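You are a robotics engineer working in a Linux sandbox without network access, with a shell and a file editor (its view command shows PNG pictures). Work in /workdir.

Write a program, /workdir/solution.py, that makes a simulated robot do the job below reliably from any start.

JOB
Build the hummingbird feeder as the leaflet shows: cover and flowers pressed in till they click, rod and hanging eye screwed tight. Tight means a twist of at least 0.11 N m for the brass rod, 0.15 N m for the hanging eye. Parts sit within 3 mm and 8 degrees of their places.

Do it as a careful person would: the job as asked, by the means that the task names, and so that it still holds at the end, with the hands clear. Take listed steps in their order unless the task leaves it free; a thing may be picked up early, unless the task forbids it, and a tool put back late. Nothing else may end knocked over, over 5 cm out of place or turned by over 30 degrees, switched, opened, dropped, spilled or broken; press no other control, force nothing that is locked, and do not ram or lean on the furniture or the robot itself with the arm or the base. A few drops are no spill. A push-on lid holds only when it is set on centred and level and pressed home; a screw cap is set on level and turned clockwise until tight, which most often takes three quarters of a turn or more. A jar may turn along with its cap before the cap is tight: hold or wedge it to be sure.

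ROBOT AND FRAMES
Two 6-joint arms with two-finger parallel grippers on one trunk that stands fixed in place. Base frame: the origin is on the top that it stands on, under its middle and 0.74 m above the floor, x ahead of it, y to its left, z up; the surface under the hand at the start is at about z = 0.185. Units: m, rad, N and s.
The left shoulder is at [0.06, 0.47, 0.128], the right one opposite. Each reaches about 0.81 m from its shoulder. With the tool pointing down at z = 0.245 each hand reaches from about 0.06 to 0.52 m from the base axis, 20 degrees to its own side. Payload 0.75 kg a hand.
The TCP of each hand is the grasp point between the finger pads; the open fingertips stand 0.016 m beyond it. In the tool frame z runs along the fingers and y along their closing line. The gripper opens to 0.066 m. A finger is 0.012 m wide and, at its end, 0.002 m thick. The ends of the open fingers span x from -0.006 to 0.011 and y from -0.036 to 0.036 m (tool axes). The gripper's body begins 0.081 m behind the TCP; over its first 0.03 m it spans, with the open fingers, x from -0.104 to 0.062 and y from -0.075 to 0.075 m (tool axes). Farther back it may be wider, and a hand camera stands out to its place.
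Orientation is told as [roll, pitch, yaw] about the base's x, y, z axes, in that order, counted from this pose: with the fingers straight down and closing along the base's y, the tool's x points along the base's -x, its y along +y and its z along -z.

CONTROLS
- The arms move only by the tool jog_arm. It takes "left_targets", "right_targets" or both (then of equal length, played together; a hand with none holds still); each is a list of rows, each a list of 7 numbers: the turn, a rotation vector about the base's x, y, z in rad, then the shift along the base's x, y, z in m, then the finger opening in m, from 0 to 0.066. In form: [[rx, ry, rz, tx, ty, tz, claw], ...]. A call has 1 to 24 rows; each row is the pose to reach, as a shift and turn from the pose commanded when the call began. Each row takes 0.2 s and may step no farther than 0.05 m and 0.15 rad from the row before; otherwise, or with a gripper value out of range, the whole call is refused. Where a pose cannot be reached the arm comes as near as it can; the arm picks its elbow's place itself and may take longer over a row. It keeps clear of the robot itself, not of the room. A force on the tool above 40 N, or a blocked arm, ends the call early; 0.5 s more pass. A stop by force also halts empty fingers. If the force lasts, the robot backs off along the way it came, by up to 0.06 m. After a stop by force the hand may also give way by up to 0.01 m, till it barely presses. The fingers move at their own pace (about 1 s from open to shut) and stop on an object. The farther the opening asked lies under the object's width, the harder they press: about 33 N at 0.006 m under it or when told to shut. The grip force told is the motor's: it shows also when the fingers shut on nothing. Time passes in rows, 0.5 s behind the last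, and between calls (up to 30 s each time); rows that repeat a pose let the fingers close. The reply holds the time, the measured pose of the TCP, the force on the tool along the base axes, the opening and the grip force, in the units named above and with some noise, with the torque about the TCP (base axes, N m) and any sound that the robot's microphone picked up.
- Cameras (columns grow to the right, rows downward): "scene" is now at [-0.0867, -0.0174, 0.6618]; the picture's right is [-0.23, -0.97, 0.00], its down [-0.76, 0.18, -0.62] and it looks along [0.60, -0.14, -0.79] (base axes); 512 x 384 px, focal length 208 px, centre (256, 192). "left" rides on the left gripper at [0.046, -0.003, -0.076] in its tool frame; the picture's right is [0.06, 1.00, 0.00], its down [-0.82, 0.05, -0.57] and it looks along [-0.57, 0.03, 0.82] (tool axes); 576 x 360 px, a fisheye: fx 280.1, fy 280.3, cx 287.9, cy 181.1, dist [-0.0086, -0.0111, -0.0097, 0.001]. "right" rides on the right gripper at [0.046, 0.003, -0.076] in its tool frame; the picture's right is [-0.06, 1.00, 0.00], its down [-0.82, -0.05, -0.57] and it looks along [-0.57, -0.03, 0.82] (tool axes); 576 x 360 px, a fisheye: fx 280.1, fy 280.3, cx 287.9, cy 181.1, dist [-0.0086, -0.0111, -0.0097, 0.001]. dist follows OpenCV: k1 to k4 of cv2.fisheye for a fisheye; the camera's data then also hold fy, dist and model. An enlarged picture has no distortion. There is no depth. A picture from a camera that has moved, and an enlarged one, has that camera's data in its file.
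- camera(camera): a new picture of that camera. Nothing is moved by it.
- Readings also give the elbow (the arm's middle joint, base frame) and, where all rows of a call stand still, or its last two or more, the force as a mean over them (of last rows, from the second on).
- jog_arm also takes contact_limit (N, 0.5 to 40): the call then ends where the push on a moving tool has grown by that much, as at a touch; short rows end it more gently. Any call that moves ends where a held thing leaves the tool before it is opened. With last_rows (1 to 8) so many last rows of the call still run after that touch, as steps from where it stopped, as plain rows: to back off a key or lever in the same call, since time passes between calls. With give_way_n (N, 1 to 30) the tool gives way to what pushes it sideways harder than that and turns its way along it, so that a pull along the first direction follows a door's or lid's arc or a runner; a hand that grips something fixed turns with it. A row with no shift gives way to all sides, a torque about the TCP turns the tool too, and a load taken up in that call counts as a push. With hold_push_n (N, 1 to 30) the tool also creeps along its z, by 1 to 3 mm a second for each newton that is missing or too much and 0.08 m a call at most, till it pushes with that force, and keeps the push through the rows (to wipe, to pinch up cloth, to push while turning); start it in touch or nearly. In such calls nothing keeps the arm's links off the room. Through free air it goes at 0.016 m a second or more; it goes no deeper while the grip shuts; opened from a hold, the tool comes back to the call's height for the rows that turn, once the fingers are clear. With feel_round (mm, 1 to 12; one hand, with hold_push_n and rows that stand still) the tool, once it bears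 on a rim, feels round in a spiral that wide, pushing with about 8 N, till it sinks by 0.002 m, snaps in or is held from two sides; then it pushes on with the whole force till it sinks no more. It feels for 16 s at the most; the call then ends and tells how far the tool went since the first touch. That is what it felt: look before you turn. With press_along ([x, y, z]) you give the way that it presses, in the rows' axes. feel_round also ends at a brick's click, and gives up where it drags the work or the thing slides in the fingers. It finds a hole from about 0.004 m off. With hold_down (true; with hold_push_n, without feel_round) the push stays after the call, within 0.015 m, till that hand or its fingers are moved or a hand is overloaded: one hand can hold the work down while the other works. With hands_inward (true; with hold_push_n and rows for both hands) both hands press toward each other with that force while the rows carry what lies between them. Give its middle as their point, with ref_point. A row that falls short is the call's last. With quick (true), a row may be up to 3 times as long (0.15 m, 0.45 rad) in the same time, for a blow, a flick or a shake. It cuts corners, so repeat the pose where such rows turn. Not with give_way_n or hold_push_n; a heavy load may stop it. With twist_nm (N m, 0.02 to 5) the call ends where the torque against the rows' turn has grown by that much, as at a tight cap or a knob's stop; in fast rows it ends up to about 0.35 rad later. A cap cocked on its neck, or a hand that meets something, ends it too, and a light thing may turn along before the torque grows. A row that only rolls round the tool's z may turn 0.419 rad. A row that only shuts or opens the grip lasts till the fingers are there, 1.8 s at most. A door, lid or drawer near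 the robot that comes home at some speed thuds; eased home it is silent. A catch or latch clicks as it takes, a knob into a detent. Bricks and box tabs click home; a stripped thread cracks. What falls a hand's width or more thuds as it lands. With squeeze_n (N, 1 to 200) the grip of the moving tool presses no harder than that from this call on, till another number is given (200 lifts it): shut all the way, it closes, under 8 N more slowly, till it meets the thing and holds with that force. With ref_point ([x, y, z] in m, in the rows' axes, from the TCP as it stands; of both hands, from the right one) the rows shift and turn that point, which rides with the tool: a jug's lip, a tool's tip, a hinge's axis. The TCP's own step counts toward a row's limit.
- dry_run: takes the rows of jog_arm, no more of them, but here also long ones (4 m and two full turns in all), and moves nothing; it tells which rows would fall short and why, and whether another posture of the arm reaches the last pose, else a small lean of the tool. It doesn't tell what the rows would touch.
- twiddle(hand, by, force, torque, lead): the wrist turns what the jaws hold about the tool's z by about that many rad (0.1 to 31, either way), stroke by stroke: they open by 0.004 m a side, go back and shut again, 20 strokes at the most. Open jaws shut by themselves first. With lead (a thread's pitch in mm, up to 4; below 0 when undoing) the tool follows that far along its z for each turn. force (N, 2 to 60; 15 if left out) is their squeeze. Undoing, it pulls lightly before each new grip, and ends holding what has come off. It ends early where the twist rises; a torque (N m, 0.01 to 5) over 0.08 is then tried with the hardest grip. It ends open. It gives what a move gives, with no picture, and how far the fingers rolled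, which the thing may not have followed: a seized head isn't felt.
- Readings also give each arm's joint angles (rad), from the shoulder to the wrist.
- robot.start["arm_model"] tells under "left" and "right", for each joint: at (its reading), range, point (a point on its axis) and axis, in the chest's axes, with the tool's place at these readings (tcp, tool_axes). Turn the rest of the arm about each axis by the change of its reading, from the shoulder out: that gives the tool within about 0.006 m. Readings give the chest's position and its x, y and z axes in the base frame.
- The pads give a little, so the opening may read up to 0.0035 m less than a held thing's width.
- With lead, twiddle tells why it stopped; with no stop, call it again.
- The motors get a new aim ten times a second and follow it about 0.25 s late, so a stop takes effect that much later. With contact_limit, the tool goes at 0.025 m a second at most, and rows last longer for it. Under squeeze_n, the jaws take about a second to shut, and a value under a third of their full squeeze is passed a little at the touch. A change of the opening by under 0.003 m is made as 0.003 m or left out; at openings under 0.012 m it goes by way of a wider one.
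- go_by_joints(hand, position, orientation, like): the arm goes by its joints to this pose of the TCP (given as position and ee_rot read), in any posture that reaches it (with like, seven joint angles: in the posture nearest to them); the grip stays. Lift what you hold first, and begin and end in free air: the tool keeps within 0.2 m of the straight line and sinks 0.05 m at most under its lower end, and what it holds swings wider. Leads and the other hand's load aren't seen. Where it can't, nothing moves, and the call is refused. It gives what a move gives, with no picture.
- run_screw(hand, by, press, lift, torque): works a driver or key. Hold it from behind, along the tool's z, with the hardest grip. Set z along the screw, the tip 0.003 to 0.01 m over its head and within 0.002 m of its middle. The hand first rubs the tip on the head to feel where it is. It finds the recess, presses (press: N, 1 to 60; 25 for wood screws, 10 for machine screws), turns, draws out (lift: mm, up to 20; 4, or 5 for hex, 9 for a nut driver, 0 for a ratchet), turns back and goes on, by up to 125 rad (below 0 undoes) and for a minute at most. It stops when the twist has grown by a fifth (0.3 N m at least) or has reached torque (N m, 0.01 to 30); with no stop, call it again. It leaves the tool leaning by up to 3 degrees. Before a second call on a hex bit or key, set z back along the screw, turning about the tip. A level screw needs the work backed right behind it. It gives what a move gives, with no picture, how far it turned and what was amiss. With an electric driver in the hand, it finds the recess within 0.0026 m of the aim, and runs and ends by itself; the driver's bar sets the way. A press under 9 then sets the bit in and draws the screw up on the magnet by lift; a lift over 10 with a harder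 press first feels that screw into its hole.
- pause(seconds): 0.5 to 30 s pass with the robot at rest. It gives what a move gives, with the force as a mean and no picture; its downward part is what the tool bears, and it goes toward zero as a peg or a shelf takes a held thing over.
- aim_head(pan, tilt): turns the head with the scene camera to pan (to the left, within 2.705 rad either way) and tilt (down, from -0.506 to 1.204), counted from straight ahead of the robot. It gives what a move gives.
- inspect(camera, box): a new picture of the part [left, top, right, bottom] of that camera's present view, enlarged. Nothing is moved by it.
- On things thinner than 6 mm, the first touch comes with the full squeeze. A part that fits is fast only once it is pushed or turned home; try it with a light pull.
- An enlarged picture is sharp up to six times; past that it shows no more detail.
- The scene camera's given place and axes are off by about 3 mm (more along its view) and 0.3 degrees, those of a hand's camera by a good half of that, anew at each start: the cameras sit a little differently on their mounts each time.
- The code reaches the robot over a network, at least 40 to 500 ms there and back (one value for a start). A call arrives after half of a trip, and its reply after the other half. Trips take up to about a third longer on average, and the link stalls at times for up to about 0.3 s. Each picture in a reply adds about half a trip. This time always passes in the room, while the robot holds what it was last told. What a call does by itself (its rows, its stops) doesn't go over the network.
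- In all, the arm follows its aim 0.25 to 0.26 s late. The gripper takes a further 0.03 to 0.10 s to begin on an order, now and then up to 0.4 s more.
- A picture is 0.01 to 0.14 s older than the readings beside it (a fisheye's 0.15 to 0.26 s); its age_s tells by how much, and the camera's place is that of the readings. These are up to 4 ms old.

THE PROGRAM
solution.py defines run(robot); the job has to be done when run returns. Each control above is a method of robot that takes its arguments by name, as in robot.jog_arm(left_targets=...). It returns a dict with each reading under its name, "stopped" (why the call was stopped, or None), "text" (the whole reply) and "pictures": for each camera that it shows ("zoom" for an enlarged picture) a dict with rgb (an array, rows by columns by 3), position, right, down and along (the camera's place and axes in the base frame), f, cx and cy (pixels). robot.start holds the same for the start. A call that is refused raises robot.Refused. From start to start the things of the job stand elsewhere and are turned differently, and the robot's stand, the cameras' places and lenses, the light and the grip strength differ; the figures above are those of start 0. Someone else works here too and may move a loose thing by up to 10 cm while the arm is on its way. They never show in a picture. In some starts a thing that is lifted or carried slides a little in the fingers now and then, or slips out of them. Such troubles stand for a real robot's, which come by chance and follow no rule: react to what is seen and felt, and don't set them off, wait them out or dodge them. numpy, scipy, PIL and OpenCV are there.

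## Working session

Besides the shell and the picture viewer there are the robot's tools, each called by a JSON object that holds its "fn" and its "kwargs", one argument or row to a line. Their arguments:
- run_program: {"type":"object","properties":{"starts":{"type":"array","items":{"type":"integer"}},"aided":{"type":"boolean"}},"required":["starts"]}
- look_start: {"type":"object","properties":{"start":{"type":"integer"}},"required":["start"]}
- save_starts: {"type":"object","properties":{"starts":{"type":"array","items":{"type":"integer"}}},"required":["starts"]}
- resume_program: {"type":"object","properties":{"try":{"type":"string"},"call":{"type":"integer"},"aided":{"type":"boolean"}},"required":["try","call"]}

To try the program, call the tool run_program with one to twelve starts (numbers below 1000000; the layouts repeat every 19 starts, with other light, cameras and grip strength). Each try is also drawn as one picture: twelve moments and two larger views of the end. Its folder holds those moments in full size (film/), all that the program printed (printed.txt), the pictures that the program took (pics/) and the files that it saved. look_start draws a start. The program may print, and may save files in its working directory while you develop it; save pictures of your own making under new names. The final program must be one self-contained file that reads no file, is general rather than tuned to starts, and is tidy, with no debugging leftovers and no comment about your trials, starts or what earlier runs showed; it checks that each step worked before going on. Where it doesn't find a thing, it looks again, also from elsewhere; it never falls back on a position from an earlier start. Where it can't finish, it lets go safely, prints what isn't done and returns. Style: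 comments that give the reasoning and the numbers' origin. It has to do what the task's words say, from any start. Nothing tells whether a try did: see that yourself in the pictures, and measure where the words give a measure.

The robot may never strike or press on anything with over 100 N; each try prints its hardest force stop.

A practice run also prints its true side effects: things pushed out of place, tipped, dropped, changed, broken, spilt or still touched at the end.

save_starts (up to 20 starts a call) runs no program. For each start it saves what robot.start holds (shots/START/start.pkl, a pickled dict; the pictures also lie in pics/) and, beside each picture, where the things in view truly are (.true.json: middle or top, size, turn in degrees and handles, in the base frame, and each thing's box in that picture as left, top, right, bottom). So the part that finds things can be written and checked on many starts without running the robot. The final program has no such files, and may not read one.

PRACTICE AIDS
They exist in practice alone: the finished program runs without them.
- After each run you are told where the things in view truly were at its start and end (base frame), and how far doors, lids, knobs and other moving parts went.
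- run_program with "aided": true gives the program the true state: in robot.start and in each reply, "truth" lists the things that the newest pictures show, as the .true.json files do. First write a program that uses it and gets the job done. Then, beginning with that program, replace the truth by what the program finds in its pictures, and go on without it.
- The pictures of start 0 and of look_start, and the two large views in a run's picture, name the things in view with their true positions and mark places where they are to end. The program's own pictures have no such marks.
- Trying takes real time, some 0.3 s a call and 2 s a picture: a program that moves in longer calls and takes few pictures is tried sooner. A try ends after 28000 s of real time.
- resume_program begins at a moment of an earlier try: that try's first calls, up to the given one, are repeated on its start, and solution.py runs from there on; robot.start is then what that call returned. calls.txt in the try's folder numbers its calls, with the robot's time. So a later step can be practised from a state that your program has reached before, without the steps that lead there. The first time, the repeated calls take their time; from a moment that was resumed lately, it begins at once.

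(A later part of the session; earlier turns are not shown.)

```bash
cd /workdir && cat src/a_core.py src/d_bench.py
```

```text
"""Builds the hummingbird feeder in the leaflet's order: perch ring over the basin, cover pressed on,
three flowers pressed in, rod screwed tight, moat cup on its collar, eye screwed tight.

Each part is found by fitting its edges to enlarged pictures. The arms' readings are some degrees off,
so a held part and its seat are measured by the same hand camera, and the error drops out. Push fits are
checked by their click, threads by a light pull and by the twist, loose parts by a look. A step that
fails is tried again, after a new search for whatever was moved or has slipped away.
"""
import itertools

import cv2
import numpy as np
from scipy.spatial import ConvexHull
from scipy.spatial.transform import Rotation

# ----------------------------------------------------------------------------------------------
# Poses: 4 x 4 matrices in the base frame. Lengths are millimetres; only the calls use metres.
# ----------------------------------------------------------------------------------------------

UP = np.array([0.0, 0.0, 1.0])
FINGERS_DOWN = np.diag([-1.0, 1.0, -1.0])
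DEG = np.pi / 180


class Trouble(Exception):
    """A step did not work as it should. lost is a part that has to be sought again."""

    def __init__(self, text, lost=None):
        super().__init__(text)
        self.lost = lost


def norm(v):
    return float(np.linalg.norm(v))


def unit(v):
    return v / (np.linalg.norm(v, axis=-1, keepdims=True) + 1e-12)


def turn(vector):
    return Rotation.from_rotvec(vector).as_matrix()


def turn_between(a, b):
    """The least rotation vector that takes the unit vector a to b."""
    return unit(np.cross(a, b)) * np.arccos(np.clip(a @ b, -1, 1))


def pose(place=(0, 0, 0), axes=np.eye(3)):
    result = np.eye(4)
    result[:3, :3], result[:3, 3] = axes, place
    return result


def inverse(a):
    return pose(-a[:3, :3].T @ a[:3, 3], a[:3, :3].T)


def carry(a, points):
    return np.asarray(points, float) @ a[:3, :3].T + a[:3, 3]


def shifted(a, by):
    return pose(a[:3, 3] + by, a[:3, :3])


def turned(a, vector, about):
    return pose(about + turn(vector) @ (a[:3, 3] - about), turn(vector) @ a[:3, :3])


def spun(a, angle):
    return a @ pose(axes=turn(UP * angle))


def difference(a, b):
    """The shift and the rotation vector that lead from pose a to pose b."""
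    return b[:3, 3] - a[:3, 3], Rotation.from_matrix(b[:3, :3] @ a[:3, :3].T).as_rotvec()


def between(a, b, share):
    shift, vector = difference(a, b)
    return pose(a[:3, 3] + share * shift, turn(share * vector) @ a[:3, :3])


def lean_of(a):
    """The angle between a part's axis and the vertical."""
    return float(np.arccos(np.clip(a[2, 2], -1, 1)))


def upright(a):
    """The same place and heading, with the axis set vertical."""
    return turned(a, turn_between(a[:3, 2], UP), a[:3, 3])


def tool_axes(heading, tilt):
    """The tool with its fingers tilted from straight down toward the heading, camera behind."""
    return Rotation.from_euler("ZY", [heading, -tilt]).as_matrix() @ FINGERS_DOWN


def camera_pose(data):
    return pose(1000 * np.asarray(data["position"], float),
                Rotation.from_matrix(np.array([data["right"], data["down"], data["along"]]).T).as_matrix())



# ----------------------------------------------------------------------------------------------
# The bench: what lies where, how to look at it, and how to move and grip among it.
# ----------------------------------------------------------------------------------------------

# For each part: the width that the fingers shut on, and how high above its foot their ends are.
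# The rod's 12 mm keep its top 6 mm short of the gripper's body.
HOLDS = {BASIN: (16, 39), RING: (6, 16), COVER: (34, 16.5), FLOWER: (27, 11.5), ROD: (22, 12), MOAT: (48, 9),
         EYE: (22, 7)}
# How far a small part leans when it has fallen over, from the rims that it then rests on.
FALLEN = {FLOWER: (53, 90, 180), ROD: (91.5,), EYE: (90,), MOAT: (90, 180)}
# How high above their feet the wide parts may hold one up: on the cover's top, or inside the ring's wire.
LEDGES = {COVER: 12, RING: 19}
# Parts match by 0.7 to 0.95, and the best of a whole table's other things by about 0.6. A fit that
# is some mm off gets to 0.55, but to only 0.35 for the cover with its flowers, whose creases are faint.
GOOD, SURE, LIKELY, LIKELY_GROUP = 0.75, 0.65, 0.57, 0.45
# How a held part may have swung, in degrees about the tool's axes: most parts about the line
# between the pads, the ring about its wire, or round the fingers as they shut on its curve.
SWINGS = [(0, y, 0) for y in (0, 8, -8, 16, -16, 26, -26, 38, -38)]
RING_SWINGS = [(x, 0, z) for x in (0, 5, -5, 10, -10, 16, -16) for z in (0, 6, -6)]
SLIDES = 0, 4, 8, 13, -4  # And how far it may have slid down, or been pushed up.
TRAY = 5.0  # The trays' floors lie this far above the table.
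NOWHERE = np.array([0, 0, -1e3])  # The place of a part that hasn't been seen yet.


class Part:
    """A part stands by itself, or rides on a base and is then placed in that one's frame."""

    def __init__(self, shape, place):
        self.shape, self.base, self.local, self.fast = shape, None, place, False

    @property
    def pose(self):
        return self.base.pose @ self.local if self.base else self.local

    @pose.setter
    def pose(self, place):
        self.local = inverse(self.base.pose) @ place if self.base else place

    @property
    def place(self):
        return self.pose[:3, 3]

    @property
    def middle(self):
        return carry(self.pose, self.shape.middle)

    @property
    def seen(self):
        return self.place[2] > NOWHERE[2]

    def ride(self, base, seat, fast=False):
        """Puts the part on its seat in the base's frame, with the spin that it has."""
        self.local = pose(seat, upright(inverse(base.pose) @ self.pose)[:3, :3])
        self.base, self.fast = base, fast


def heading_of(a):
    return np.arctan2(a[1, 0], a[0, 0])


def at_rest(shape, place):
    """A part that stands is level, whatever the camera's small errors make of it. A wide one shows
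    its lean well enough to tell that it rests on a tray's rim."""
    return upright(place) if lean_of(place) < (2 if shape.radius > 50 else 12) * DEG else place


def lowest(shape, place):
    return carry(place, shape.points)[:, 2].min()


def holds(shape):
    """Ways to hold a part: a cost, and the tool's pose in the part's frame. One that has fallen over
    may need any tilt, also a negative one, which puts the camera on the tool's upper side."""
    tilts = np.arange(-172.5, 181, 7.5) if shape in FALLEN else np.arange(0, 61, 7.5)
    for tilt, degrees in itertools.product(tilts * DEG, range(0, 360, 15)):
        # The pads touch 4 mm from their ends, which is 12 mm beyond the TCP. A tilted finger
        # has a corner lower than that, so it grips higher.
        height = HOLDS[shape][1] + 4 + 4 * abs(np.sin(tilt)) * np.clip(2 * np.cos(tilt), -1, 1)
        angle, cost = degrees * DEG, abs(tilt) + 2 * (tilt < 0)
        if shape is RING:
            # By the wire, midway between two spokes.
            for side in (1, -1) if degrees % 90 == 45 and tilt < 0.3 else ():
                wire_at = (96.1 * np.cos(angle), 96.1 * np.sin(angle), height)
                yield cost, pose(wire_at, tool_axes(angle + side * np.pi / 2, tilt)) @ pose((0, 0, -12))
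        # The eye's ring must lie along the fingers, unless these come from the side and pass under it.
        elif not (shape is EYE and degrees % 180 and abs(tilt) < 0.9):
            # Between its petals a flower has two of them on each finger, and can't rock. They are 8 mm
            # apart, so they must be near the middle of the finger's end, which lies at x = 2.
            cost += 0.5 * (shape is FLOWER and degrees % 60 != 0)
            axes, point = tool_axes(angle, tilt), np.array([1.5 * (shape is FLOWER), 0, 12])
            if shape is FLOWER and np.cos(tilt) < -0.55:
                # Upside down, its petals are so low that only the fingers' lower corners get at them.
                height, point = shape.height - 1.8, np.array([2 + 6 * np.sign(axes[2, 0]), 0, 16])
            yield cost, pose((0, 0, height), axes) @ pose(-point)


def shut_on(arm, part):
    """Whether the fingers stand as on the part's hold. The pads give by up to 3.5 mm."""
    width = HOLDS[part.shape][0]
    return abs(arm.width - width) < min(4.5, 0.6 * width)


def laid(shape, heading, lean, spot):
    """A part on a floor with its middle over the spot, leaning so many degrees toward the heading.
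    The eye's ring then lies level."""
    axes = Rotation.from_euler("ZYZ", [heading, lean * DEG, np.pi / 2 * (shape is EYE)]).as_matrix()
    return pose(spot - axes @ shape.middle * (1, 1, 0) - UP * lowest(shape, pose(axes=axes)), axes)


def resting(shape, fallen, floor=TRAY, heading=0.0):
    """How a part may lie over the origin. A wide one doesn't fall over, but may land on something."""
    standing = spun(pose((0, 0, floor)), heading)
    if shape not in FALLEN:
        return variations(shape, standing, (0, 12, 24, 36), ticks(0.3, 0.11, 2)) if fallen else [standing]
    guesses = [standing]
    for lean in FALLEN[shape] if fallen else ():
        headings = ticks(np.pi, 8 / shape.size, 20) if lean < 180 else [0]
        guesses += [laid(shape, heading, lean, UP * floor) for heading in headings]
    return [varied for guess in guesses for varied in spins(shape, guess, 6)]


class Bench:
    def __init__(self, robot):
        self.robot = robot
        self.arms = Arm(robot, "left"), Arm(robot, "right")
        self.head = robot.start["pictures"]["scene"]
        self.parts = [Part(shape, pose(NOWHERE)) for shape in (BASIN, RING, COVER, *[FLOWER] * 3, ROD, MOAT, EYE)]
        self.missing = list(self.parts)
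        self.middle, self.near_edge, self.attempt = None, -1e3, 0
        # The head's pole stands on the origin, on a foot of 55 mm radius.
        top = camera_pose(self.head)[:3, 3]
        self.pole = np.vstack([circle(55, 40)[::4, :3]]
                              + [circle(30, 0)[::5, :3] + top * z / top[2] for z in range(50, 400, 25)])

    def part(self, shape):
        return next(part for part in self.parts if part.shape is shape)

    def other(self, arm):
        return self.arms[arm is self.arms[0]]

    @property
    def known(self):
        return [part for part in self.parts if part not in self.missing and part.base not in self.missing]

    # ---- Looking ----

    def zoom(self, arm, point, radius):
        """An enlarged picture round a point, by an arm's camera or, with None, by the head's."""
        data = self.robot.start["pictures"][arm.side] if arm else self.head
        local = carry(inverse(arm.tool @ arm.mount if arm else camera_pose(data)), point)
        # Under 60 mm of radius, a millimetre would be more pixels than a fit can bridge.
        angle, wide = np.arccos(local[2] / norm(local)), np.arctan(max(radius, 60) / norm(local))
        # A fisheye's pixels go with the angle off its axis, a plain camera's with the tangent.
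        off, half = (angle, wide) if arm else (np.tan(min(angle, 1.3)), wide / np.cos(min(angle, 1.0)) ** 1.5)
        size = np.array(np.shape(data["rgb"])[1::-1])
        side = int(np.clip(2 * data["f"] * half, 96, size.min()))
        corner = np.clip([data["cx"], data["cy"]] + data["f"] * off * unit(local[:2]) - side / 2, 0, size - side)
        box = [int(v) + extra for extra in (0, side) for v in corner]
        reply = self.robot.inspect(camera=arm.side if arm else "scene", box=box)
        picture = Picture(reply["pictures"]["zoom"], arm, [])
        if arm:
            arm.joints = picture.joints
            arm.clicked |= "snap" in reply["text"]
            picture.screens = [(block, arm.mount) for block in gripper_blocks(arm.width, 1.5)[:2]]
        else:
            picture.screens = [(block, inverse(hand.tool) @ picture.pose)
                               for hand in self.arms for block in gripper_blocks(hand.width, 5)]
        return picture

    def whole(self, part):
        """The shape of a part with all that is fast to it."""
        members = [(other.shape, other.local) for other in self.parts if other.base is part and other.fast]
        return Group([(part.shape, np.eye(4))] + members) if members else part.shape

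    def others(self, part):
        return [(other.shape, other.pose) for other in self.known if other is not part
                and not (other.base is part and other.fast) and norm(other.place - part.place) < 200]

    def sight_of(self, part, picture, reach, doubt, any_spin=False, guesses=None):
        """The sight of a part near where it is thought to be."""
        return locate(self.whole(part), picture, guesses or [part.pose], reach, doubt, self.others(part), any_spin)

    def expect(self, part, sight):
        if sight.match < (LIKELY if sight.shape is part.shape else LIKELY_GROUP):
            raise Trouble(f"the {part.shape.name} isn't where it should be", part)
        return sight

    def measure(self, part, *where, **how):
        return self.expect(part, self.sight_of(part, *where, **how))

    def look(self, arm, part, reach, afresh=False):
        """Measures a part that is at rest, with a hand's camera. Afresh, it may also have been spun or
        have fallen over; upside down, a flower or the moat cup looks much as it does upright."""
        shape, picture = part.shape, self.zoom(arm, part.middle, 1.1 * part.shape.size + reach)
        sights = [self.sight_of(part, picture, reach, picture.doubt(part.pose, reach), afresh)]
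        if sights[0].match < SURE:
            # It may have landed on something, or lie aslant.
            sights.append(self.sight_of(part, picture, 25, (25, 20, 0.2), True))
        if afresh and shape in FALLEN and max(sight.match for sight in sights) < GOOD:
            sights += [sight for sight in scan(shape, picture, part.middle, 0, resting(shape, True), self.others(part))
                       if norm((carry(sight.pose, shape.middle) - part.middle)[:2]) < 20]
        sight = max(sights, key=lambda sight: sight.match)
        self.expect(part, sight)
        if shape.radius > 50 and sight.match > GOOD:
            arm.calibrate(sight)
        part.pose = at_rest(shape, sight.pose)
        return sight

    def aim_head(self, point):
        way = point - camera_pose(self.head)[:3, 3]
        self.robot.aim_head(pan=0.0, tilt=float(min(np.arctan2(-way[2], way[0]), 1.2)))
        self.head = self.robot.camera(camera="scene")["pictures"]["scene"]

    def find_middle(self):
        """The red parts show even in the wide picture, and tell how far ahead the work lies."""
        self.aim_head(np.array([350.0, 0, 0]))
        picture = Picture(self.head, None, [])
        camera, rays = picture.pose, picture.rays(np.argwhere(colour_mask(picture.rgb, "red").T))
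        rays = rays[rays[:, 2] < -1]
        spots = camera[:3, 3] + rays * ((15 - camera[2, 3]) / rays[:, 2:])
        spots = spots[(abs(spots[:, 0] - 300) < 450) & (abs(spots[:, 1]) < 550)]
        if not len(spots):
            raise Trouble("no red part is in view")
        self.middle = np.array([np.median(spots[:, 0]) + 70, 0, 0])
        self.aim_head(self.middle)

    def find_leaflet(self):
        """It stands just behind the parts. Where it is out of the head's view, it is out of the elbows' way."""
        self.near_edge = min([self.middle[0] - 60] + [part.place[0] for part in self.known]) - 120
        guesses = [spun(pose((self.near_edge - 115, 0, 0)), angle) for angle in ticks(0.13, 0.03, 3)]
        sight = locate(LEAFLET, Picture(self.head, None, []), guesses, 160, (100, 0.1, 0.001))
        if sight.match > LIKELY_GROUP:
            for arm in self.arms:
                arm.board = carry(sight.pose, BOARD[:, :3])

    def in_line(self, sight):
        """Whether a small part shows just where a known one does, whose edges it may be made of."""
        eye = sight.picture.pose[:3, 3]
        ray = unit(carry(sight.pose, sight.shape.middle) - eye)
        return any(norm(np.cross(carry(other.pose, UP * z) - eye, ray)) < other.shape.radius + 6
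                   for other in self.known if max(other.shape.radius, sight.shape.radius) < 50
                   for z in np.linspace(0, other.shape.height, 9))

    def search(self, views, fallen=False):
        """Seeks the missing parts in these pictures, each given with the square that it covers."""
        for part in sorted(self.missing, key=lambda part: -part.shape.size):
            alike = [other for other in self.missing if other.shape is part.shape]
            if alike[:1] != [part]:
                continue
            shape, others, sights = self.whole(part), [(other.shape, other.pose) for other in self.known], []
            floor = TRAY - min([0] + [other.local[2, 3] for other in self.parts if other.base is part])
            for picture, middle, reach in views:
                squares, doubt = [(middle, reach, floor)], None
                if fallen and part.shape in FALLEN:
                    # A small part may have lodged on a wide one, and then leans by some degrees more.
                    doubt = 5, 10, 0.2
                    squares += [(place[:3, 3], 80, place[2, 3] + LEDGES[other])
                                for other, place in others if other in LEDGES]
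                for middle, reach, height in squares:
                    # Spins count from the old heading, so that a flower stays in its own port.
                    guesses = resting(part.shape, fallen, height, heading_of(part.pose))
                    sights += scan(shape, picture, middle, reach, guesses, others, doubt)
            for sight in sorted(sights, key=lambda s: -s.match * s.shown ** 0.2):
                if alike and sight.match > SURE and sight.shown > 0.5 and not self.in_line(sight):
                    alike[-1].pose = at_rest(part.shape, sight.pose)
                    self.missing.remove(alike.pop())

    def search_by_head(self):
        if self.missing:
            spots = [self.middle + (0, y, 0) for y in (-270, 0, 270)]
            views = [(self.zoom(None, spot, 210), spot, 250) for spot in spots]
            self.search(views)

    def free_arm(self, place):
        return min(self.arms, key=lambda arm: (bool(arm.held), arm.distance_to(place)))

    def look_again(self, part):
        """A part may have stayed where it was, and only have shown badly from one side."""
        self.missing.remove(part)
        try:
            found = self.view(self.free_arm(part.place), part).match > SURE
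        except Trouble:
            found = False
        if not found:
            self.missing.append(part)

    def search_by_hands(self):
        """Small parts, and fallen ones, show better from near by. The fingers leave a strip of about
        200 mm in view, so the hands sweep the table in strips, from where the part was lost on."""
        strips = [self.middle + (0, y, 0) for y in (220, 380, 540, 70, -70, -220, -380, -540)]
        while self.missing and strips:
            if self.missing[0].seen:
                strips.sort(key=lambda strip: abs(strip[1] - self.missing[0].place[1]))
            strip = strips.pop(0)
            arm = self.free_arm(strip)
            self.park(self.other(arm))
            try:
                self.face(arm, strip + (20, 0, 0), 320)
            except Trouble:
                continue
            views = [(self.zoom(arm, spot, 135), spot, 80) for spot in (strip + (90, 0, 0), strip - (90, 0, 0))]
            self.search(views)
            self.search(views, fallen=True)
        if self.missing:
            raise Trouble("can't find the " + ", ".join(part.shape.name for part in self.missing))

    # ---- Moving ----

    def clearance(self, arm, tools, width, gripped=None, floor=TRAY):
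        """The least gap, over these poses, between all things and the gripper with its load. With
        a gripped part, the gripper alone counts, and that part doesn't."""
        part = gripped or arm.held
        load = [other for other in self.parts if part and part in (other, other.base)]
        blocks = gripper_blocks(width)
        if not gripped:
            blocks += [Block(carry(arm.grip @ inverse(part.pose) @ other.pose, other.shape.hull)) for other in load]
        corners = np.vstack([block.corners for block in blocks])
        points = np.vstack([self.pole] + [carry(other.pose, other.shape.points) for other in self.known
                                          if other is not gripped and (gripped or other not in load)])
        # A part that is missing may stand anywhere.
        floor += max((other.shape.height for other in self.missing), default=0)
        head, least = camera_pose(self.head)[:3, 3], 1e3
        for tool in tools:
            local = carry(inverse(tool), points)
            x, y, z = carry(tool, corners).T
            # The leaflet stands under the head's line of sight to the near edge of the parts.
            leaflet = x - self.near_edge - (head[0] - self.near_edge) * z / head[2]
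            # From 600 mm to the side on, there may be a top at z = 185 with dishes on it.
            walls = np.r_[leaflet[z < 290], 600 - abs(y[z < 240])]
            least = min(least, z.min() - floor, walls.min(initial=1e3), arm.foot_room(tool),
                        *(block.gap(local) for block in blocks))
        return least

    def travel(self, arm, goal, speed=170.0):
        """Goes up, across and down, no higher than it takes to pass 15 mm clear of everything."""
        start = arm.tool
        for height in min(start[2, 3], goal[2, 3]) + np.arange(0, 330, 15):
            ends = [arm.within_reach(shifted(end, UP * max(0, height - end[2, 3]))) for end in (start, goal)]
            across = np.linspace(*(arm.backward(end) for end in ends), 16)
            if self.clearance(arm, map(arm.forward, across), max(arm.width, arm.opening)) > 15:
                break
        else:
            raise Trouble(f"the {arm.side} arm has no free way")
        arm.follow(arm.line(start, ends[0], speed) + arm.swing(*ends, speed) + arm.line(ends[1], goal, speed))
        arm.jump(goal)

    def park(self, arm):
        """Out of the head's view and of the other arm's way."""
        place = arm.shoulder * (1, 0.96, 0) + (270, 0, 260)
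        if norm(arm.tool[:3, 3] - place) > 40:
            self.travel(arm, pose(place, tool_axes(arm.heading_to(place), 0.2)), 220)

    def face(self, arm, point, distance, part=None):
        """Takes a hand's camera to where it has a point in the open space before the fingers.
        Each new attempt at a step looks from another side. Beside the arm's own foot, the hand tilts inward."""
        sides, tilts = np.roll((0, 0.5, -0.5, 1.0, -1.0), -self.attempt), (0, 0.2, 0.4, 0.6, 0.8, 1.0, -0.2, -0.4)
        for further, aside, tilt in itertools.product((0, 40, 80, 140), sides, tilts):
            axes = tool_axes(arm.heading_to(point) + aside, tilt)
            # 30 degrees off the tool's z, the point is about in the middle of the picture.
            tool = pose(point - axes @ (arm.mount[:3, 3] + (distance + further) * np.array([-0.5, 0, 0.866])), axes)
            if arm.reaches(tool) and self.clearance(arm, [tool], OPEN) > 22:
                arm.opening = OPEN
                return self.travel(arm, tool)
        raise Trouble(f"the {arm.side} hand can't get near enough to look", part)

    def view(self, arm, part):
        if part in self.missing:
            raise Trouble(f"the {part.shape.name} hasn't been found")
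        self.park(self.other(arm))
        self.face(arm, part.middle, max(140, 2.7 * part.shape.size), part)
        return self.look(arm, part, 25, afresh=True)

    # ---- Gripping ----

    def crowding(self, arm, part, place, hold):
        """A cost for fingers that come near other things, shut on the part or opened from it."""
        tools, width = [place @ hold, shifted(place @ hold, UP * 20)], HOLDS[part.shape][0]
        gap = min(self.clearance(arm, tools, min(opening, OPEN), part, min(TRAY, lowest(part.shape, place)))
                  for opening in (width, width + 16))
        # A plan keeps 1 mm more, as the part is never gripped just as planned.
        return 0.1 * max(0, 6 - gap) if gap > (0.5 if arm.held else 1.5) else np.inf

    def placing(self, arm, part, seat, hold, rise):
        """The best spin of a seat for this hold, and its cost. It must be reached from above too."""
        options, best, spare = [], (np.inf, None), 0.7 if arm.held else 1.0
        for angle in np.arange(0, 360, 10) * DEG:
            tool = spun(seat, angle) @ hold
            if tool[2, 2] < -0.4 and arm.reaches(tool, spare) and arm.reaches(shifted(tool, UP * rise), spare / 2):
                # With one of the cover's ports toward the arm, the boss hides neither of the others.
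                ports = 1 + np.cos(3 * (heading_of(spun(seat, angle)) - arm.heading_to(seat[:3, 3])))
                options.append((arm.strain(tool) + 0.5 * ports * (part.shape is COVER), angle))
        for cost, angle in sorted(options):
            if cost < best[0]:
                best = min(best, (cost + self.crowding(arm, part, spun(seat, angle), hold), angle), key=lambda b: b[0])
        return best

    def plan_hold(self, arm, part, place, seat, rise):
        """The easiest hold with which the part can be taken from the place and put on the seat, or None.
        The fingers come down from above, so they had best close on a level line."""
        options = [(cost + arm.strain(tool) + 2 * abs(tool[2, 1]), hold) for cost, hold in holds(part.shape)
                   if (tool := place @ hold)[2, 2] < -0.4 and abs(tool[2, 1]) < 0.4 and arm.reaches(tool)]
        best = np.inf, None
        for cost, hold in sorted(options, key=lambda option: option[0]):
            if cost < best[0]:
                cost += self.crowding(arm, part, place, hold)
            if cost < best[0]:
                best = min(best, (cost + self.placing(arm, part, seat, hold, rise)[0], hold), key=lambda b: b[0])
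        return best[1]

    def grasp(self, arm, part, hold):
        self.travel(arm, shifted(part.pose @ hold, UP * 30))
        self.look(arm, part, 8)
        arm.opening = min(HOLDS[part.shape][0] + 16, OPEN)
        arm.move(shifted(part.pose @ hold, UP * 24), 30)
        arm.move(shifted(part.pose @ hold, UP), 40)
        arm.settle(part.pose @ hold)
        arm.grip, arm.source = inverse(arm.tool) @ part.pose, part.pose
        arm.shut()
        if not shut_on(arm, part):
            raise Trouble(f"the fingers didn't shut on the {part.shape.name}", part)
        arm.held = part
        arm.move(arm.within_reach(shifted(arm.tool, UP * 30)), 50)
        self.check_grip(arm)

    def check_grip(self, arm, picture=None):
        """Measures how the part sits in the fingers now. It may have swung about the pads, or slid."""
        part = arm.held
        picture = picture or self.zoom(arm, carry(arm.tool @ arm.grip, part.shape.middle), 1.2 * part.shape.size + 12)
        part.pose = picture.tool @ arm.grip
        # Where few edges show, a free fit wanders. Only a clearly better one proves a move.
        best = fit(self.whole(part), picture, part.pose, (0.003, 0.003, 1e-4), self.others(part))
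        moved = [shifted(picture.tool @ turned(arm.grip, np.array(swing) * DEG, 12 * UP), -UP * slide)
                 for swing in (RING_SWINGS if part.shape is RING else SWINGS) for slide in SLIDES]
        for guesses, reach, doubt in ((moved[:1], 4, (4, 4, 0.04)), (moved, 8, (4, 3, 0.03))):
            sight = self.sight_of(part, picture, reach, doubt, guesses=guesses)
            best = sight if sight.match > best.match + 0.05 else best
            if best.match > GOOD:
                break
        part.pose = self.expect(part, best).pose
        arm.grip = arm.mount @ best.local
        # Where a nut slips away, the fingers catch the ring or the shaft above it, which then swings.
        if not shut_on(arm, part):
            raise Trouble(f"the {part.shape.name} has slid off its hold")

    def release(self, arm):
        arm.held.pose, arm.held = at_rest(arm.held.shape, arm.tool @ arm.grip), None
        arm.relax(arm.width + 16)
```

```bash
cd /workdir && cat src/b_vision.py
```

```text
# ----------------------------------------------------------------------------------------------
# The parts, as edges to look for and as solids that hide edges. A part's origin is the middle
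# of its foot, its z runs up its axis.
# ----------------------------------------------------------------------------------------------


def circle(radius, z, x=0.0, y=0.0, middle=0.0, span=2 * np.pi, count=None):
    """Points of a level circle or arc, each with its tangent."""
    count = count or int(min(90, 10 + 1.6 * radius) * span / (2 * np.pi)) + 1
    a = middle + span * ((np.arange(count) + 0.5) / count - 0.5)
    return np.c_[x + radius * np.cos(a), y + radius * np.sin(a), z + 0 * a, -np.sin(a), np.cos(a), 0 * a]


def line(start, end, count):
    start, end = np.array(start, float), np.array(end, float)
    return np.c_[np.linspace(start, end, count), np.tile(unit(end - start), (count, 1))]


def around(radius, count):
    return [(radius * np.cos(a), radius * np.sin(a)) for a in 2 * np.pi * np.arange(count) / count]


def wire(middle, radius):
    """Points of a round wire's skin, 15 degrees apart round its middle line, each with its normal."""
    first = unit(np.cross(middle[:, 3:], (0.3, 0.5, 0.8)))
    normals = np.vstack([x * first + y * np.cross(middle[:, 3:], first) for x, y in around(1, 24)])
    return np.c_[np.tile(middle[:, :3], (24, 1)) + radius * normals, normals]


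class Shape:
    """What shows: creases, which are fixed edges, sides, which are upright cylinders (radius,
    bottom, top, x, y), and wires. What hides: tubes (inner, outer, bottom, top, x, y) and balls
    (middles, radius); veils are clear tubes, which only take the colour from other parts.
    spin is the turn after which the part looks the same, 0 for a round one."""

    def __init__(self, name, colour, creases, sides=(), wires=(), tubes=(), veils=(), balls=None, spin=0.0):
        self.name, self.colour, self.balls, self.spin = name, colour, balls, spin
        self.creases, self.skin = np.vstack(creases), np.vstack([np.zeros((0, 6)), *wires])
        self.sides = [(*side, 0.0, 0.0)[:5] for side in sides]
        self.tubes, self.veils = ([(*tube, 0.0, 0.0)[:6] for tube in kind] for kind in (tubes, veils))
        self.points = points = self.edges(np.array([1e3, 0, 1e3]))[:, :3]
        self.height = points[:, 2].max()
        self.radius = np.linalg.norm(points[:, :2], axis=1).max()
        self.middle = np.array([0, 0, self.height / 2])
        self.hull = np.array([(x, y, z) for x, y in around(1.04 * self.radius, 12) for z in (0, self.height)])
        self.size = np.linalg.norm(points - self.middle, axis=1).max()

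    def edges(self, eye):
        """The creases and the outlines as they show from the eye, in the part's frame."""
        found = [self.creases]
        for radius, bottom, top, x, y in self.sides:
            toward = np.arctan2(eye[1] - y, eye[0] - x)
            half = np.arccos(min(1.0, radius / (np.hypot(eye[0] - x, eye[1] - y) + 1e-9)))
            for a in (toward - half, toward + half):
                foot = (x + radius * np.cos(a), y + radius * np.sin(a))
                found.append(line((*foot, bottom + 0.7), (*foot, top - 0.7), int(3 + (top - bottom) / 3)))
        rays = unit(self.skin[:, :3] - eye)
        grazed = abs((rays * self.skin[:, 3:]).sum(1)) < 0.11
        return np.vstack(found + [np.c_[self.skin[grazed, :3], np.cross(rays[grazed], self.skin[grazed, 3:])]])

    def hides(self, points, eye, own=False):
        """Which points have one of the solids, shrunk by 0.3 mm, between them and the eye."""
        way, hidden = eye - points, np.zeros(len(points), bool)
        flat = (way[:, :2] ** 2).sum(1) + 1e-9
        rise = np.where(abs(way[:, 2]) < 1e-6, 1e-6, way[:, 2])
        for inner, outer, bottom, top, x, y in self.tubes + ([] if own else self.veils):
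            start = points[:, :2] - (x, y)
            nearest = -(start * way[:, :2]).sum(1) / flat
            miss = (start ** 2).sum(1) / flat - nearest ** 2
            within = np.sqrt(np.maximum((outer - 0.3) ** 2 / flat - miss, 0))
            bore = np.sqrt(np.maximum((inner + 0.3) ** 2 / flat - miss, 0)) * (inner > 0)
            a, b = (bottom + 0.3 - points[:, 2]) / rise, (top - 0.3 - points[:, 2]) / rise
            enter = np.maximum(np.maximum(np.minimum(a, b), nearest - within), 0)
            leave = np.minimum(np.minimum(np.maximum(a, b), nearest + within), 1)
            hidden |= (leave > enter) & ~((enter > nearest - bore) & (leave < nearest + bore))
        if self.balls:
            middles, radius = self.balls
            to = middles - points[:, None]
            ahead = (to * unit(way)[:, None]).sum(2).clip(0)
            hidden |= ((to ** 2).sum(2) - ahead ** 2).min(1, initial=1e3) < (radius - 0.3) ** 2
        return hidden


class Group:
    """Parts that are fast to one another, seen as one shape in the frame of the first."""

    def __init__(self, members):
        self.members, first = members, members[0][0]
        self.name, self.colour, self.spin = first.name, None, first.spin
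        self.radius, self.middle, self.size = first.radius, first.middle, first.size

    def edges(self, eye):
        found = [(local, shape.edges(carry(inverse(local), eye))) for shape, local in self.members]
        return np.vstack([np.c_[carry(local, edges[:, :3]), edges[:, 3:] @ local[:3, :3].T] for local, edges in found])

    def hides(self, points, eye, own=False):
        return np.any([shape.hides(carry(inverse(local), points), carry(inverse(local), eye), own)
                       for shape, local in self.members], axis=0)


class Block:
    """A convex body, such as a piece of a gripper."""

    def __init__(self, corners, margin=0.0):
        hull = ConvexHull(corners)
        self.corners = corners[hull.vertices]
        self.faces = np.unique(hull.equations.round(6), axis=0) - [0, 0, 0, margin]

    def gap(self, points):
        """The distance to the nearest point; beside an edge it is reckoned a little short."""
        return (points @ self.faces[:, :3].T + self.faces[:, 3]).max(1).min(initial=1e3)

    def hides(self, points, eye):
        start = points @ self.faces[:, :3].T + self.faces[:, 3]
        slope = (eye - points) @ self.faces[:, :3].T
        share = -start / np.where(abs(slope) < 1e-9, 1e-9, slope)
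        return np.where(slope < 0, share, 0).max(1).clip(0) < np.where(slope >= 0, share, 1).min(1).clip(None, 1)


def gripper_blocks(width, margin=0.0):
    """Both fingers, each widening from 12 x 2 mm at its end to 55 x 19 mm, and the body."""
    sections = (16, (-4, 8), (0, 2)), (-45, (-22, 33), (2, 21)), (-75, (-22, 28), (2, 21))
    fingers = [[(x, side * (width / 2 + y), z) for z, xs, ys in sections for x in xs for y in ys] for side in (1, -1)]
    body = list(itertools.product((-104, 62), (-75, 75), (-81, -180)))
    return [Block(np.array(corners, float), margin) for corners in (*fingers, body)]


# The sizes are measured in enlarged pictures from the hand cameras.
PORTS = around(48, 3)
BASIN = Shape("basin", None,
              [circle(68.6, 36.6), circle(66.4, 36.6), circle(76, 4.8), circle(76, 6.7), circle(70, 6.7),
               circle(8, 4.6), circle(2.1, 65), circle(3, 58.2)],
              sides=[(8, 6, 55), (3, 58, 64), (70, 8, 34)], tubes=[(70, 76, 4.8, 6.7), (0, 3, 58, 64.3)],
              veils=[(66.4, 69, 0, 36.6)])
RING = Shape("perch ring", "red", [circle(radius, z) for radius in (71.2, 75) for z in (0, 13.3)],
             wires=[wire(circle(96.1, 25.5), 2.95)] + [wire(line((*a, 11), (*b, 22), 8), 2.5)
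                                                      for a, b in zip(around(78, 4), around(92, 4))],
             tubes=[(71.2, 75, 0, 13.3), (94, 98.2, 23.5, 27.5)], spin=np.pi / 2)
COVER = Shape("cover", "red",
              [circle(74, 0), circle(74, 12), circle(17, 12), circle(17, 30), circle(8.6, 30)]
              + [circle(radius, 14, *port) for port in PORTS for radius in (11, 6.1)],
              sides=[(17, 12, 30), (74, 0, 12)], tubes=[(8.6, 74, 0, 12), (8.6, 17, 11, 30)], spin=2 * np.pi / 3)
FLOWER = Shape("flower", "yellow",
               [circle(1.6, 19.7), circle(3.5, 0)]
               + [circle(radius, z, x, y, np.arctan2(y, x), 2.2)
                  for radius, out, z in ((6.3, 7.7, 13.2), (6.5, 8, 22), (5.45, 6.5, 23)) for x, y in around(out, 6)],
               sides=[(4.5, 1, 10)] + [(6.4, 15, 21, *petal) for petal in around(7.9, 6)],
               tubes=[(8, 12.5, 18, 22), (0, 9, 13, 19.8), (0, 4.5, 1, 14)]
               + [(0, 6.55, 13, 19.8, *petal) for petal in around(7.7, 6)], spin=np.pi / 3)
ROD = Shape("brass rod", "brass",
            [circle(10.7, 0), circle(9.4, 19), circle(4, 19), circle(9, 66.5), circle(9, 69.7), circle(3, 69.7),
             circle(3, 94), circle(2, 103)],
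            sides=[(10.8, 0, 18), (4, 19, 66.5), (3, 69.7, 94)],
            tubes=[(0, 10.7, 0, 18), (0, 4, 0, 67), (0, 9, 66.5, 69.7), (0, 3, 0, 102)])
MOAT = Shape("moat cup", "red", [circle(24, 0), circle(24, 23), circle(21.1, 23), circle(7, 26), circle(3.55, 26)],
             sides=[(24, 0, 23), (7, 5, 26)], tubes=[(21.1, 24, 0, 23), (3.55, 24, 0, 3), (3.55, 7, 0, 26)])
LOOP = circle(12.8, 0, count=64)[:, [0, 2, 1, 3, 5, 4]] + [0, 0, 30.1, 0, 0, 0]
EYE = Shape("hanging eye", "brass", [circle(10.7, 0, count=40), circle(10.7, 14.6), circle(9.2, 16, count=40)],
            sides=[(10.8, 0, 15)], wires=[wire(LOOP[::2], 2.15)], tubes=[(0, 10.7, 0, 14.6), (0, 9.2, 0, 16)],
            balls=(LOOP[:, :3], 2.15), spin=np.pi)
# The leaflet stands on a board that leans back toward the robot, on a plate with two ribs.
BOARD = np.vstack([line((-58, -208, 263), (-58, 208, 263), 40)]
                  + [line((-58, y, 263), (97, y, 3), 25) for y in (-208, 208)])
LEAFLET = Shape("leaflet", None,
                [BOARD[:40], line((-99, -207, 3), (-99, 207, 3), 40)]
                + [line((-99, y, 3), (60, y, 3), 25) for y in (-207, 207)]
                + [line((-87, y, 5), (-30, y, 200), 25) for y in (-125, 125)])


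# ----------------------------------------------------------------------------------------------
# Seeing: a part's pose is the one at which its edges lie on the picture's edges.
# ----------------------------------------------------------------------------------------------


def colour_mask(rgb, colour):
    """By ratios, and loosely, as the colour cast varies: wood may pass for yellow."""
    red, green, blue = cv2.GaussianBlur(rgb.astype(np.float32), (0, 0), 0.8).transpose(2, 0, 1) + 1
    is_red = (green < 0.62 * red) & (green - blue < 0.4 * (red - green)) & (red > 40)
    is_yellow = (blue < 0.66 * green) & (green - blue > 0.5 * (red - green)) & (red > 50)
    # Brass mirrors the red parts beside it.
    return {"red": is_red, "yellow": is_yellow, "brass": is_yellow | (blue < 0.55 * red) & (red > 30)}[colour]


class Picture:
    """An enlarged picture, which has no distortion."""

    def __init__(self, data, arm, screens):
        self.rgb, self.arm, self.screens = np.asarray(data["rgb"]), arm, screens
        self.focal, self.centre = data["f"], np.array([data["cx"], data["cy"]]) - 0.5
        self.smooth = cv2.GaussianBlur(self.rgb.astype(np.float32), (0, 0), 0.8)
        self.given = camera_pose(data)
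        self.fields = {}
        if arm:
            self.joints = arm.backward(self.given @ inverse(arm.mount))

    @property
    def tool(self):
        return self.arm.forward(self.joints + self.arm.offset)

    @property
    def pose(self):
        return self.tool @ self.arm.mount if self.arm else self.given

    def doubt(self, place, across):
        """How far a resting part may seem off its place: across, in height (mm), in lean (rad)."""
        lean = 0.005
        if self.arm:
            rates = self.arm.rates(self.joints)[3:5]
            lean += np.sqrt(np.trace(rates @ np.linalg.solve(self.arm.certainty, rates.T)))
        return across, 6 + 100 * lean, lean + 0.15 * (lean_of(place) > 0.1)

    def pixels(self, points):
        """Where points of the camera's frame show."""
        return self.focal * points[..., :2] / np.maximum(points[..., 2:], 1.0) + self.centre

    def rays(self, pixels):
        return np.c_[pixels - self.centre, np.full(len(pixels), self.focal)] @ self.pose[:3, :3].T

    def holds(self, pixels):
        return np.all((pixels > 3) & (pixels < np.array(self.rgb.shape[1::-1]) - 4), axis=-1)

    def outline(self, shape, local, screens):
        """The unhidden edge points of a part at a pose in the camera's frame: the points in
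        that frame, their pixels and the normals there."""
        eye = inverse(local)[:3, 3]
        edges = shape.edges(eye)
        edges = edges[~shape.hides(edges[:, :3], eye, own=True)]
        points = carry(local, edges[:, :3])
        seen = np.ones(len(points), bool)
        for screen, into in screens:
            seen &= ~screen.hides(carry(into, points), into[:3, 3])
        points, tangents = points[seen], edges[seen, 3:] @ local[:3, :3].T
        pixels = self.pixels(points)
        along = unit(self.pixels(points + 0.05 * tangents) - pixels)
        return points, pixels, np.c_[-along[:, 1], along[:, 0]]

    def field(self, colour, blur):
        """The edges' directions as doubled angles, of length 1 where the edge is clear. Clutter
        cancels out in them. Only edges beside the colour count."""
        key = colour, round(blur, 1)
        if key not in self.fields:
            dx, dy = (cv2.Sobel(self.smooth, -1, *order) / 8 for order in ((1, 0), (0, 1)))
            xx, yy, xy = (cv2.GaussianBlur(v.sum(2), (0, 0), 1.0) for v in (dx * dx, dy * dy, dx * dy))
            field = np.dstack([xx - yy, 2 * xy]) / (xx + yy + 12)[..., None]
            if colour:
                field *= cv2.dilate(colour_mask(self.rgb, colour).astype(np.uint8), np.ones((7, 7)))[..., None]
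            self.fields[key] = cv2.GaussianBlur(field, (0, 0), blur)
        return self.fields[key]

    def edge_offsets(self, pixels, normals, reach):
        """How far along each normal the edge lies, or nan. From afar it isn't clear which edge
        is the right one, so all pull alike."""
        steps = np.arange(-reach - 1, reach + 1.01, 0.5)
        profile = 0
        for aside in (-1.5, 0, 1.5):
            at = (pixels + aside * normals[:, ::-1] * (-1, 1))[:, None] + normals[:, None] * steps[:, None]
            profile += cv2.remap(self.smooth, at.astype(np.float32), None, cv2.INTER_LINEAR,
                                 borderMode=cv2.BORDER_REPLICATE) / 3
        slope = np.linalg.norm(profile[:, 2:] - profile[:, :-2], axis=2)
        before, here, after, steps = slope[:, :-2], slope[:, 1:-1], slope[:, 2:], steps[2:-2]
        merit = ((here >= after) & (here > before) & (here > 2.5)) * np.sqrt(here.clip(0, 15))
        merit = merit * np.exp(-2 * (steps / (reach + 1)) ** 2)
        if reach > 3:
            return np.where(merit.any(1), merit @ steps / (merit.sum(1) + 1e-9), np.nan)
        best = np.arange(len(pixels)), merit.argmax(1)
        nudge = 0.25 * (before - after)[best] / np.minimum((before - 2 * here + after)[best], -1e-6)
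        return np.where(merit[best] > 0, steps[best[1]] + nudge, np.nan)


class Sight:
    """A part as one picture shows it. match is the share of its unhidden edge that was found."""

    def __init__(self, shape, picture, local, spread, match, shown):
        self.shape, self.picture, self.local = shape, picture, local
        self.spread, self.match, self.shown = spread, match, shown

    @property
    def pose(self):
        return self.picture.pose @ self.local


def screens_in(picture, others):
    """What may hide a part, each with the step from the camera's frame into its own."""
    camera = picture.pose
    return picture.screens + [(shape, inverse(place) @ camera) for shape, place in others]


def fit(shape, picture, guess, doubt, others=(), widest=12):
    """Gauss-Newton steps from a guess, with edges sought ever nearer, down to 2 pixels.
    doubt holds how far the guess may be off: across, in height (mm) and in lean (rad)."""
    camera, screens = picture.pose, screens_in(picture, others)
    weights = 1 / np.array([doubt[0], doubt[0], doubt[1], doubt[2], doubt[2], doubt[2]]) ** 2
    prior = np.diag(weights)
    prior[3:, 3:] += np.outer(guess[:3, 2], guess[:3, 2]) * (10 - weights[5])
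    now, normal = guess, prior
    for reach in np.r_[np.geomspace(widest, 2, widest + 2), 2]:
        points, pixels, normals = picture.outline(shape, inverse(camera) @ now, screens)
        inside = picture.holds(pixels)
        if inside.sum() < 12:
            return Sight(shape, picture, inverse(camera) @ now, np.linalg.inv(prior), 0.0, 0.0)
        points, pixels, normals = points[inside], pixels[inside], normals[inside]
        offsets = picture.edge_offsets(pixels, normals, round(reach))
        found, offsets = ~np.isnan(offsets), np.nan_to_num(offsets)
        rates = np.c_[picture.focal * normals, -((pixels - picture.centre) * normals).sum(1)] / points[:, 2:]
        rates = rates @ camera[:3, :3].T
        rates = np.c_[rates, np.cross(carry(camera, points) - now[:3, 3], rates)]
        trust = found / (1 + (offsets / (0.3 * reach)) ** 2) ** 2 / (0.3 * reach) ** 2
        normal = prior + rates.T @ (trust[:, None] * rates)
        step = np.linalg.solve(normal, rates.T @ (trust * offsets) + prior @ np.concatenate(difference(now, guess)))
        now = pose(now[:3, 3] + step[:3], turn(step[3:]) @ now[:3, :3])
    # An edge counts as found within a pixel, or within the 0.15 mm to which the sizes are known.
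    good = found & (abs(offsets) < max(1.0, 0.15 * picture.focal / points[:, 2].mean()))
    field = picture.field(shape.colour, 0.5)[tuple(np.round(pixels[:, ::-1]).astype(int).T)]
    good &= (field * doubled(normals)).sum(1) > 0.1
    whole = len(picture.outline(shape, inverse(camera) @ now, [])[0])
    return Sight(shape, picture, inverse(camera) @ now, np.linalg.inv(normal), good.mean(), len(good) / whole)


def doubled(normals):
    return np.c_[normals[:, 0] ** 2 - normals[:, 1] ** 2, 2 * normals[:, 0] * normals[:, 1]]


def ticks(span, step, most):
    """0, and to either side of it up to so many values, about a step apart, within the span."""
    count = min(int(span / step), most)
    return np.arange(-count, count + 1) * span / (count + 0.5)


def spins(shape, guess, step=4):
    """The guess, spun all round in steps that move the part's rim by about so many mm."""
    return [spun(guess, angle) for angle in ticks(shape.spin / 2, step / shape.radius, 12)]


def variations(shape, guess, heights, leans, twists=(0,)):
    middle = carry(guess, shape.middle)
    return [shifted(turned(spun(guess, twist), guess[:3, :2] @ (x, y), middle), UP * height)
            for height, x, y, twist in itertools.product(heights, leans, leans, twists)]


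def hunt(shape, picture, guesses, reach, others=(), keep=3):
    """Slides each guess over a level square of that reach, and gives the poses whose edges
    agree best with the picture's."""
    camera, screens, ranked = picture.pose, screens_in(picture, others), []
    scale = picture.focal / max(carry(inverse(camera), guesses[0][:3, 3])[2], 30)
    step = max(reach / 14, 2 / scale)
    field = picture.field(shape.colour, max(1.0, 0.6 * step * scale))
    steps = step * np.arange(-round(reach / step), round(reach / step) + 1)
    shifts = np.array([(x, y, 0) for x in steps for y in steps])
    for guess in guesses:
        points, _, normals = picture.outline(shape, inverse(camera) @ guess, screens)
        if len(points) < 12:
            continue
        pixels = picture.pixels(points + (shifts @ camera[:3, :3])[:, None])
        met = cv2.remap(field, pixels.astype(np.float32), None, cv2.INTER_LINEAR)
        scores = (met * doubled(normals)).sum((1, 2)) / (len(points) + 30)
        grid = scores.reshape(len(steps), -1).astype(np.float32)
        peaks = np.flatnonzero(grid >= cv2.dilate(grid, np.ones((3, 3))))
        ranked += [(scores[i], shifted(guess, shifts[i])) for i in peaks[np.argsort(-scores[peaks])[:keep]]]
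    return sorted(ranked, key=lambda entry: -entry[0])[:keep]


def locate(shape, picture, guesses, reach, doubt, others=(), any_spin=True):
    """The best sight of a part within reach of one of the guesses."""
    guess, rim = guesses[0], 1 / shape.size
    guesses = [varied for guess in guesses
               for varied in variations(shape, guess, ticks(doubt[1], 4, 2), ticks(doubt[2], 3 * rim, 2))]
    starts = [place for _, place in hunt(shape, picture, guesses, reach, others, keep=2)]
    if any_spin and shape.spin:
        starts = [best for place in starts for _, best in hunt(shape, picture, spins(shape, place), 3, others, 1)]
    # Glints on brass can lead a fit away from a start that is good already, hence the narrow ones.
    best = max((fit(shape, picture, place, doubt, others, widest) for place in [guess] + starts for widest in (12, 4)),
               key=lambda sight: sight.match)
    # A fit can catch on a neighbouring edge. A start some 2 mm further along may free it.
    while 0.25 < best.match < 0.85:
        near = variations(shape, best.pose, ticks(min(doubt[1], 3), 2, 1), ticks(min(doubt[2], 3 * rim), rim, 1),
                          ticks(min(shape.spin, 3 / shape.radius), 1e-3, 1))
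        before = best.match
        best = max([best] + [fit(shape, picture, place, doubt, others, 5)
                             for _, place in hunt(shape, picture, near, 3, others)], key=lambda sight: sight.match)
        if best.match < before + 0.03:
            break
    return best


def patches(picture):
    """Rays to the patches whose yellow is clearly fuller than the wood's: flowers and brass."""
    _, green, blue = picture.smooth.transpose(2, 0, 1) + 4
    fullness = (1 - blue / green) * (green > 25)
    mask = cv2.GaussianBlur(np.float32(fullness > np.percentile(fullness, 95) + 0.07), (0, 0), 2.5) > 0.3
    _, _, extents, middles = cv2.connectedComponentsWithStats(np.uint8(mask))
    return picture.rays(middles[1:][extents[1:, cv2.CC_STAT_AREA] > 80])


def scan(shape, picture, middle, reach, guesses, others, doubt=None):
    """Sights of a part within a square of the table, lying as one of the guesses does at the origin."""
    camera, found = picture.pose, []
    if shape.colour in ("yellow", "brass"):
        heights = np.array([carry(guess, shape.middle)[2] for guess in guesses])
        for ray in patches(picture):
            spots = (camera[:3, 3] + np.outer(heights - camera[2, 3], ray / ray[2])) * (1, 1, 0)
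            if ray[2] < 0 and abs(spots[0] - middle)[:2].max() < reach + 42:
                found += hunt(shape, picture, list(map(shifted, guesses, spots)), 6 + 0.4 * shape.size, keep=4)
    else:
        steps, ranked = 80 * np.arange(-(reach // 80), reach // 80 + 1), []
        for spot in itertools.product(middle[0] + steps, middle[1] + steps, [0]):
            if np.all(abs(picture.pixels(carry(inverse(camera), spot)) / picture.rgb.shape[1::-1] - 0.5) < 0.6):
                ranked += hunt(shape, picture, [shifted(guess, spot) for guess in guesses], 42, keep=2)
        for score, place in sorted(ranked, key=lambda entry: -entry[0]):
            if len(found) < 4 and all(norm(place[:3, 3] - other[:3, 3]) > 15 for _, other in found):
                found.append((score, place))
    return [locate(shape, picture, [place], 4, doubt or picture.doubt(place, 5), others) for _, place in found]
```

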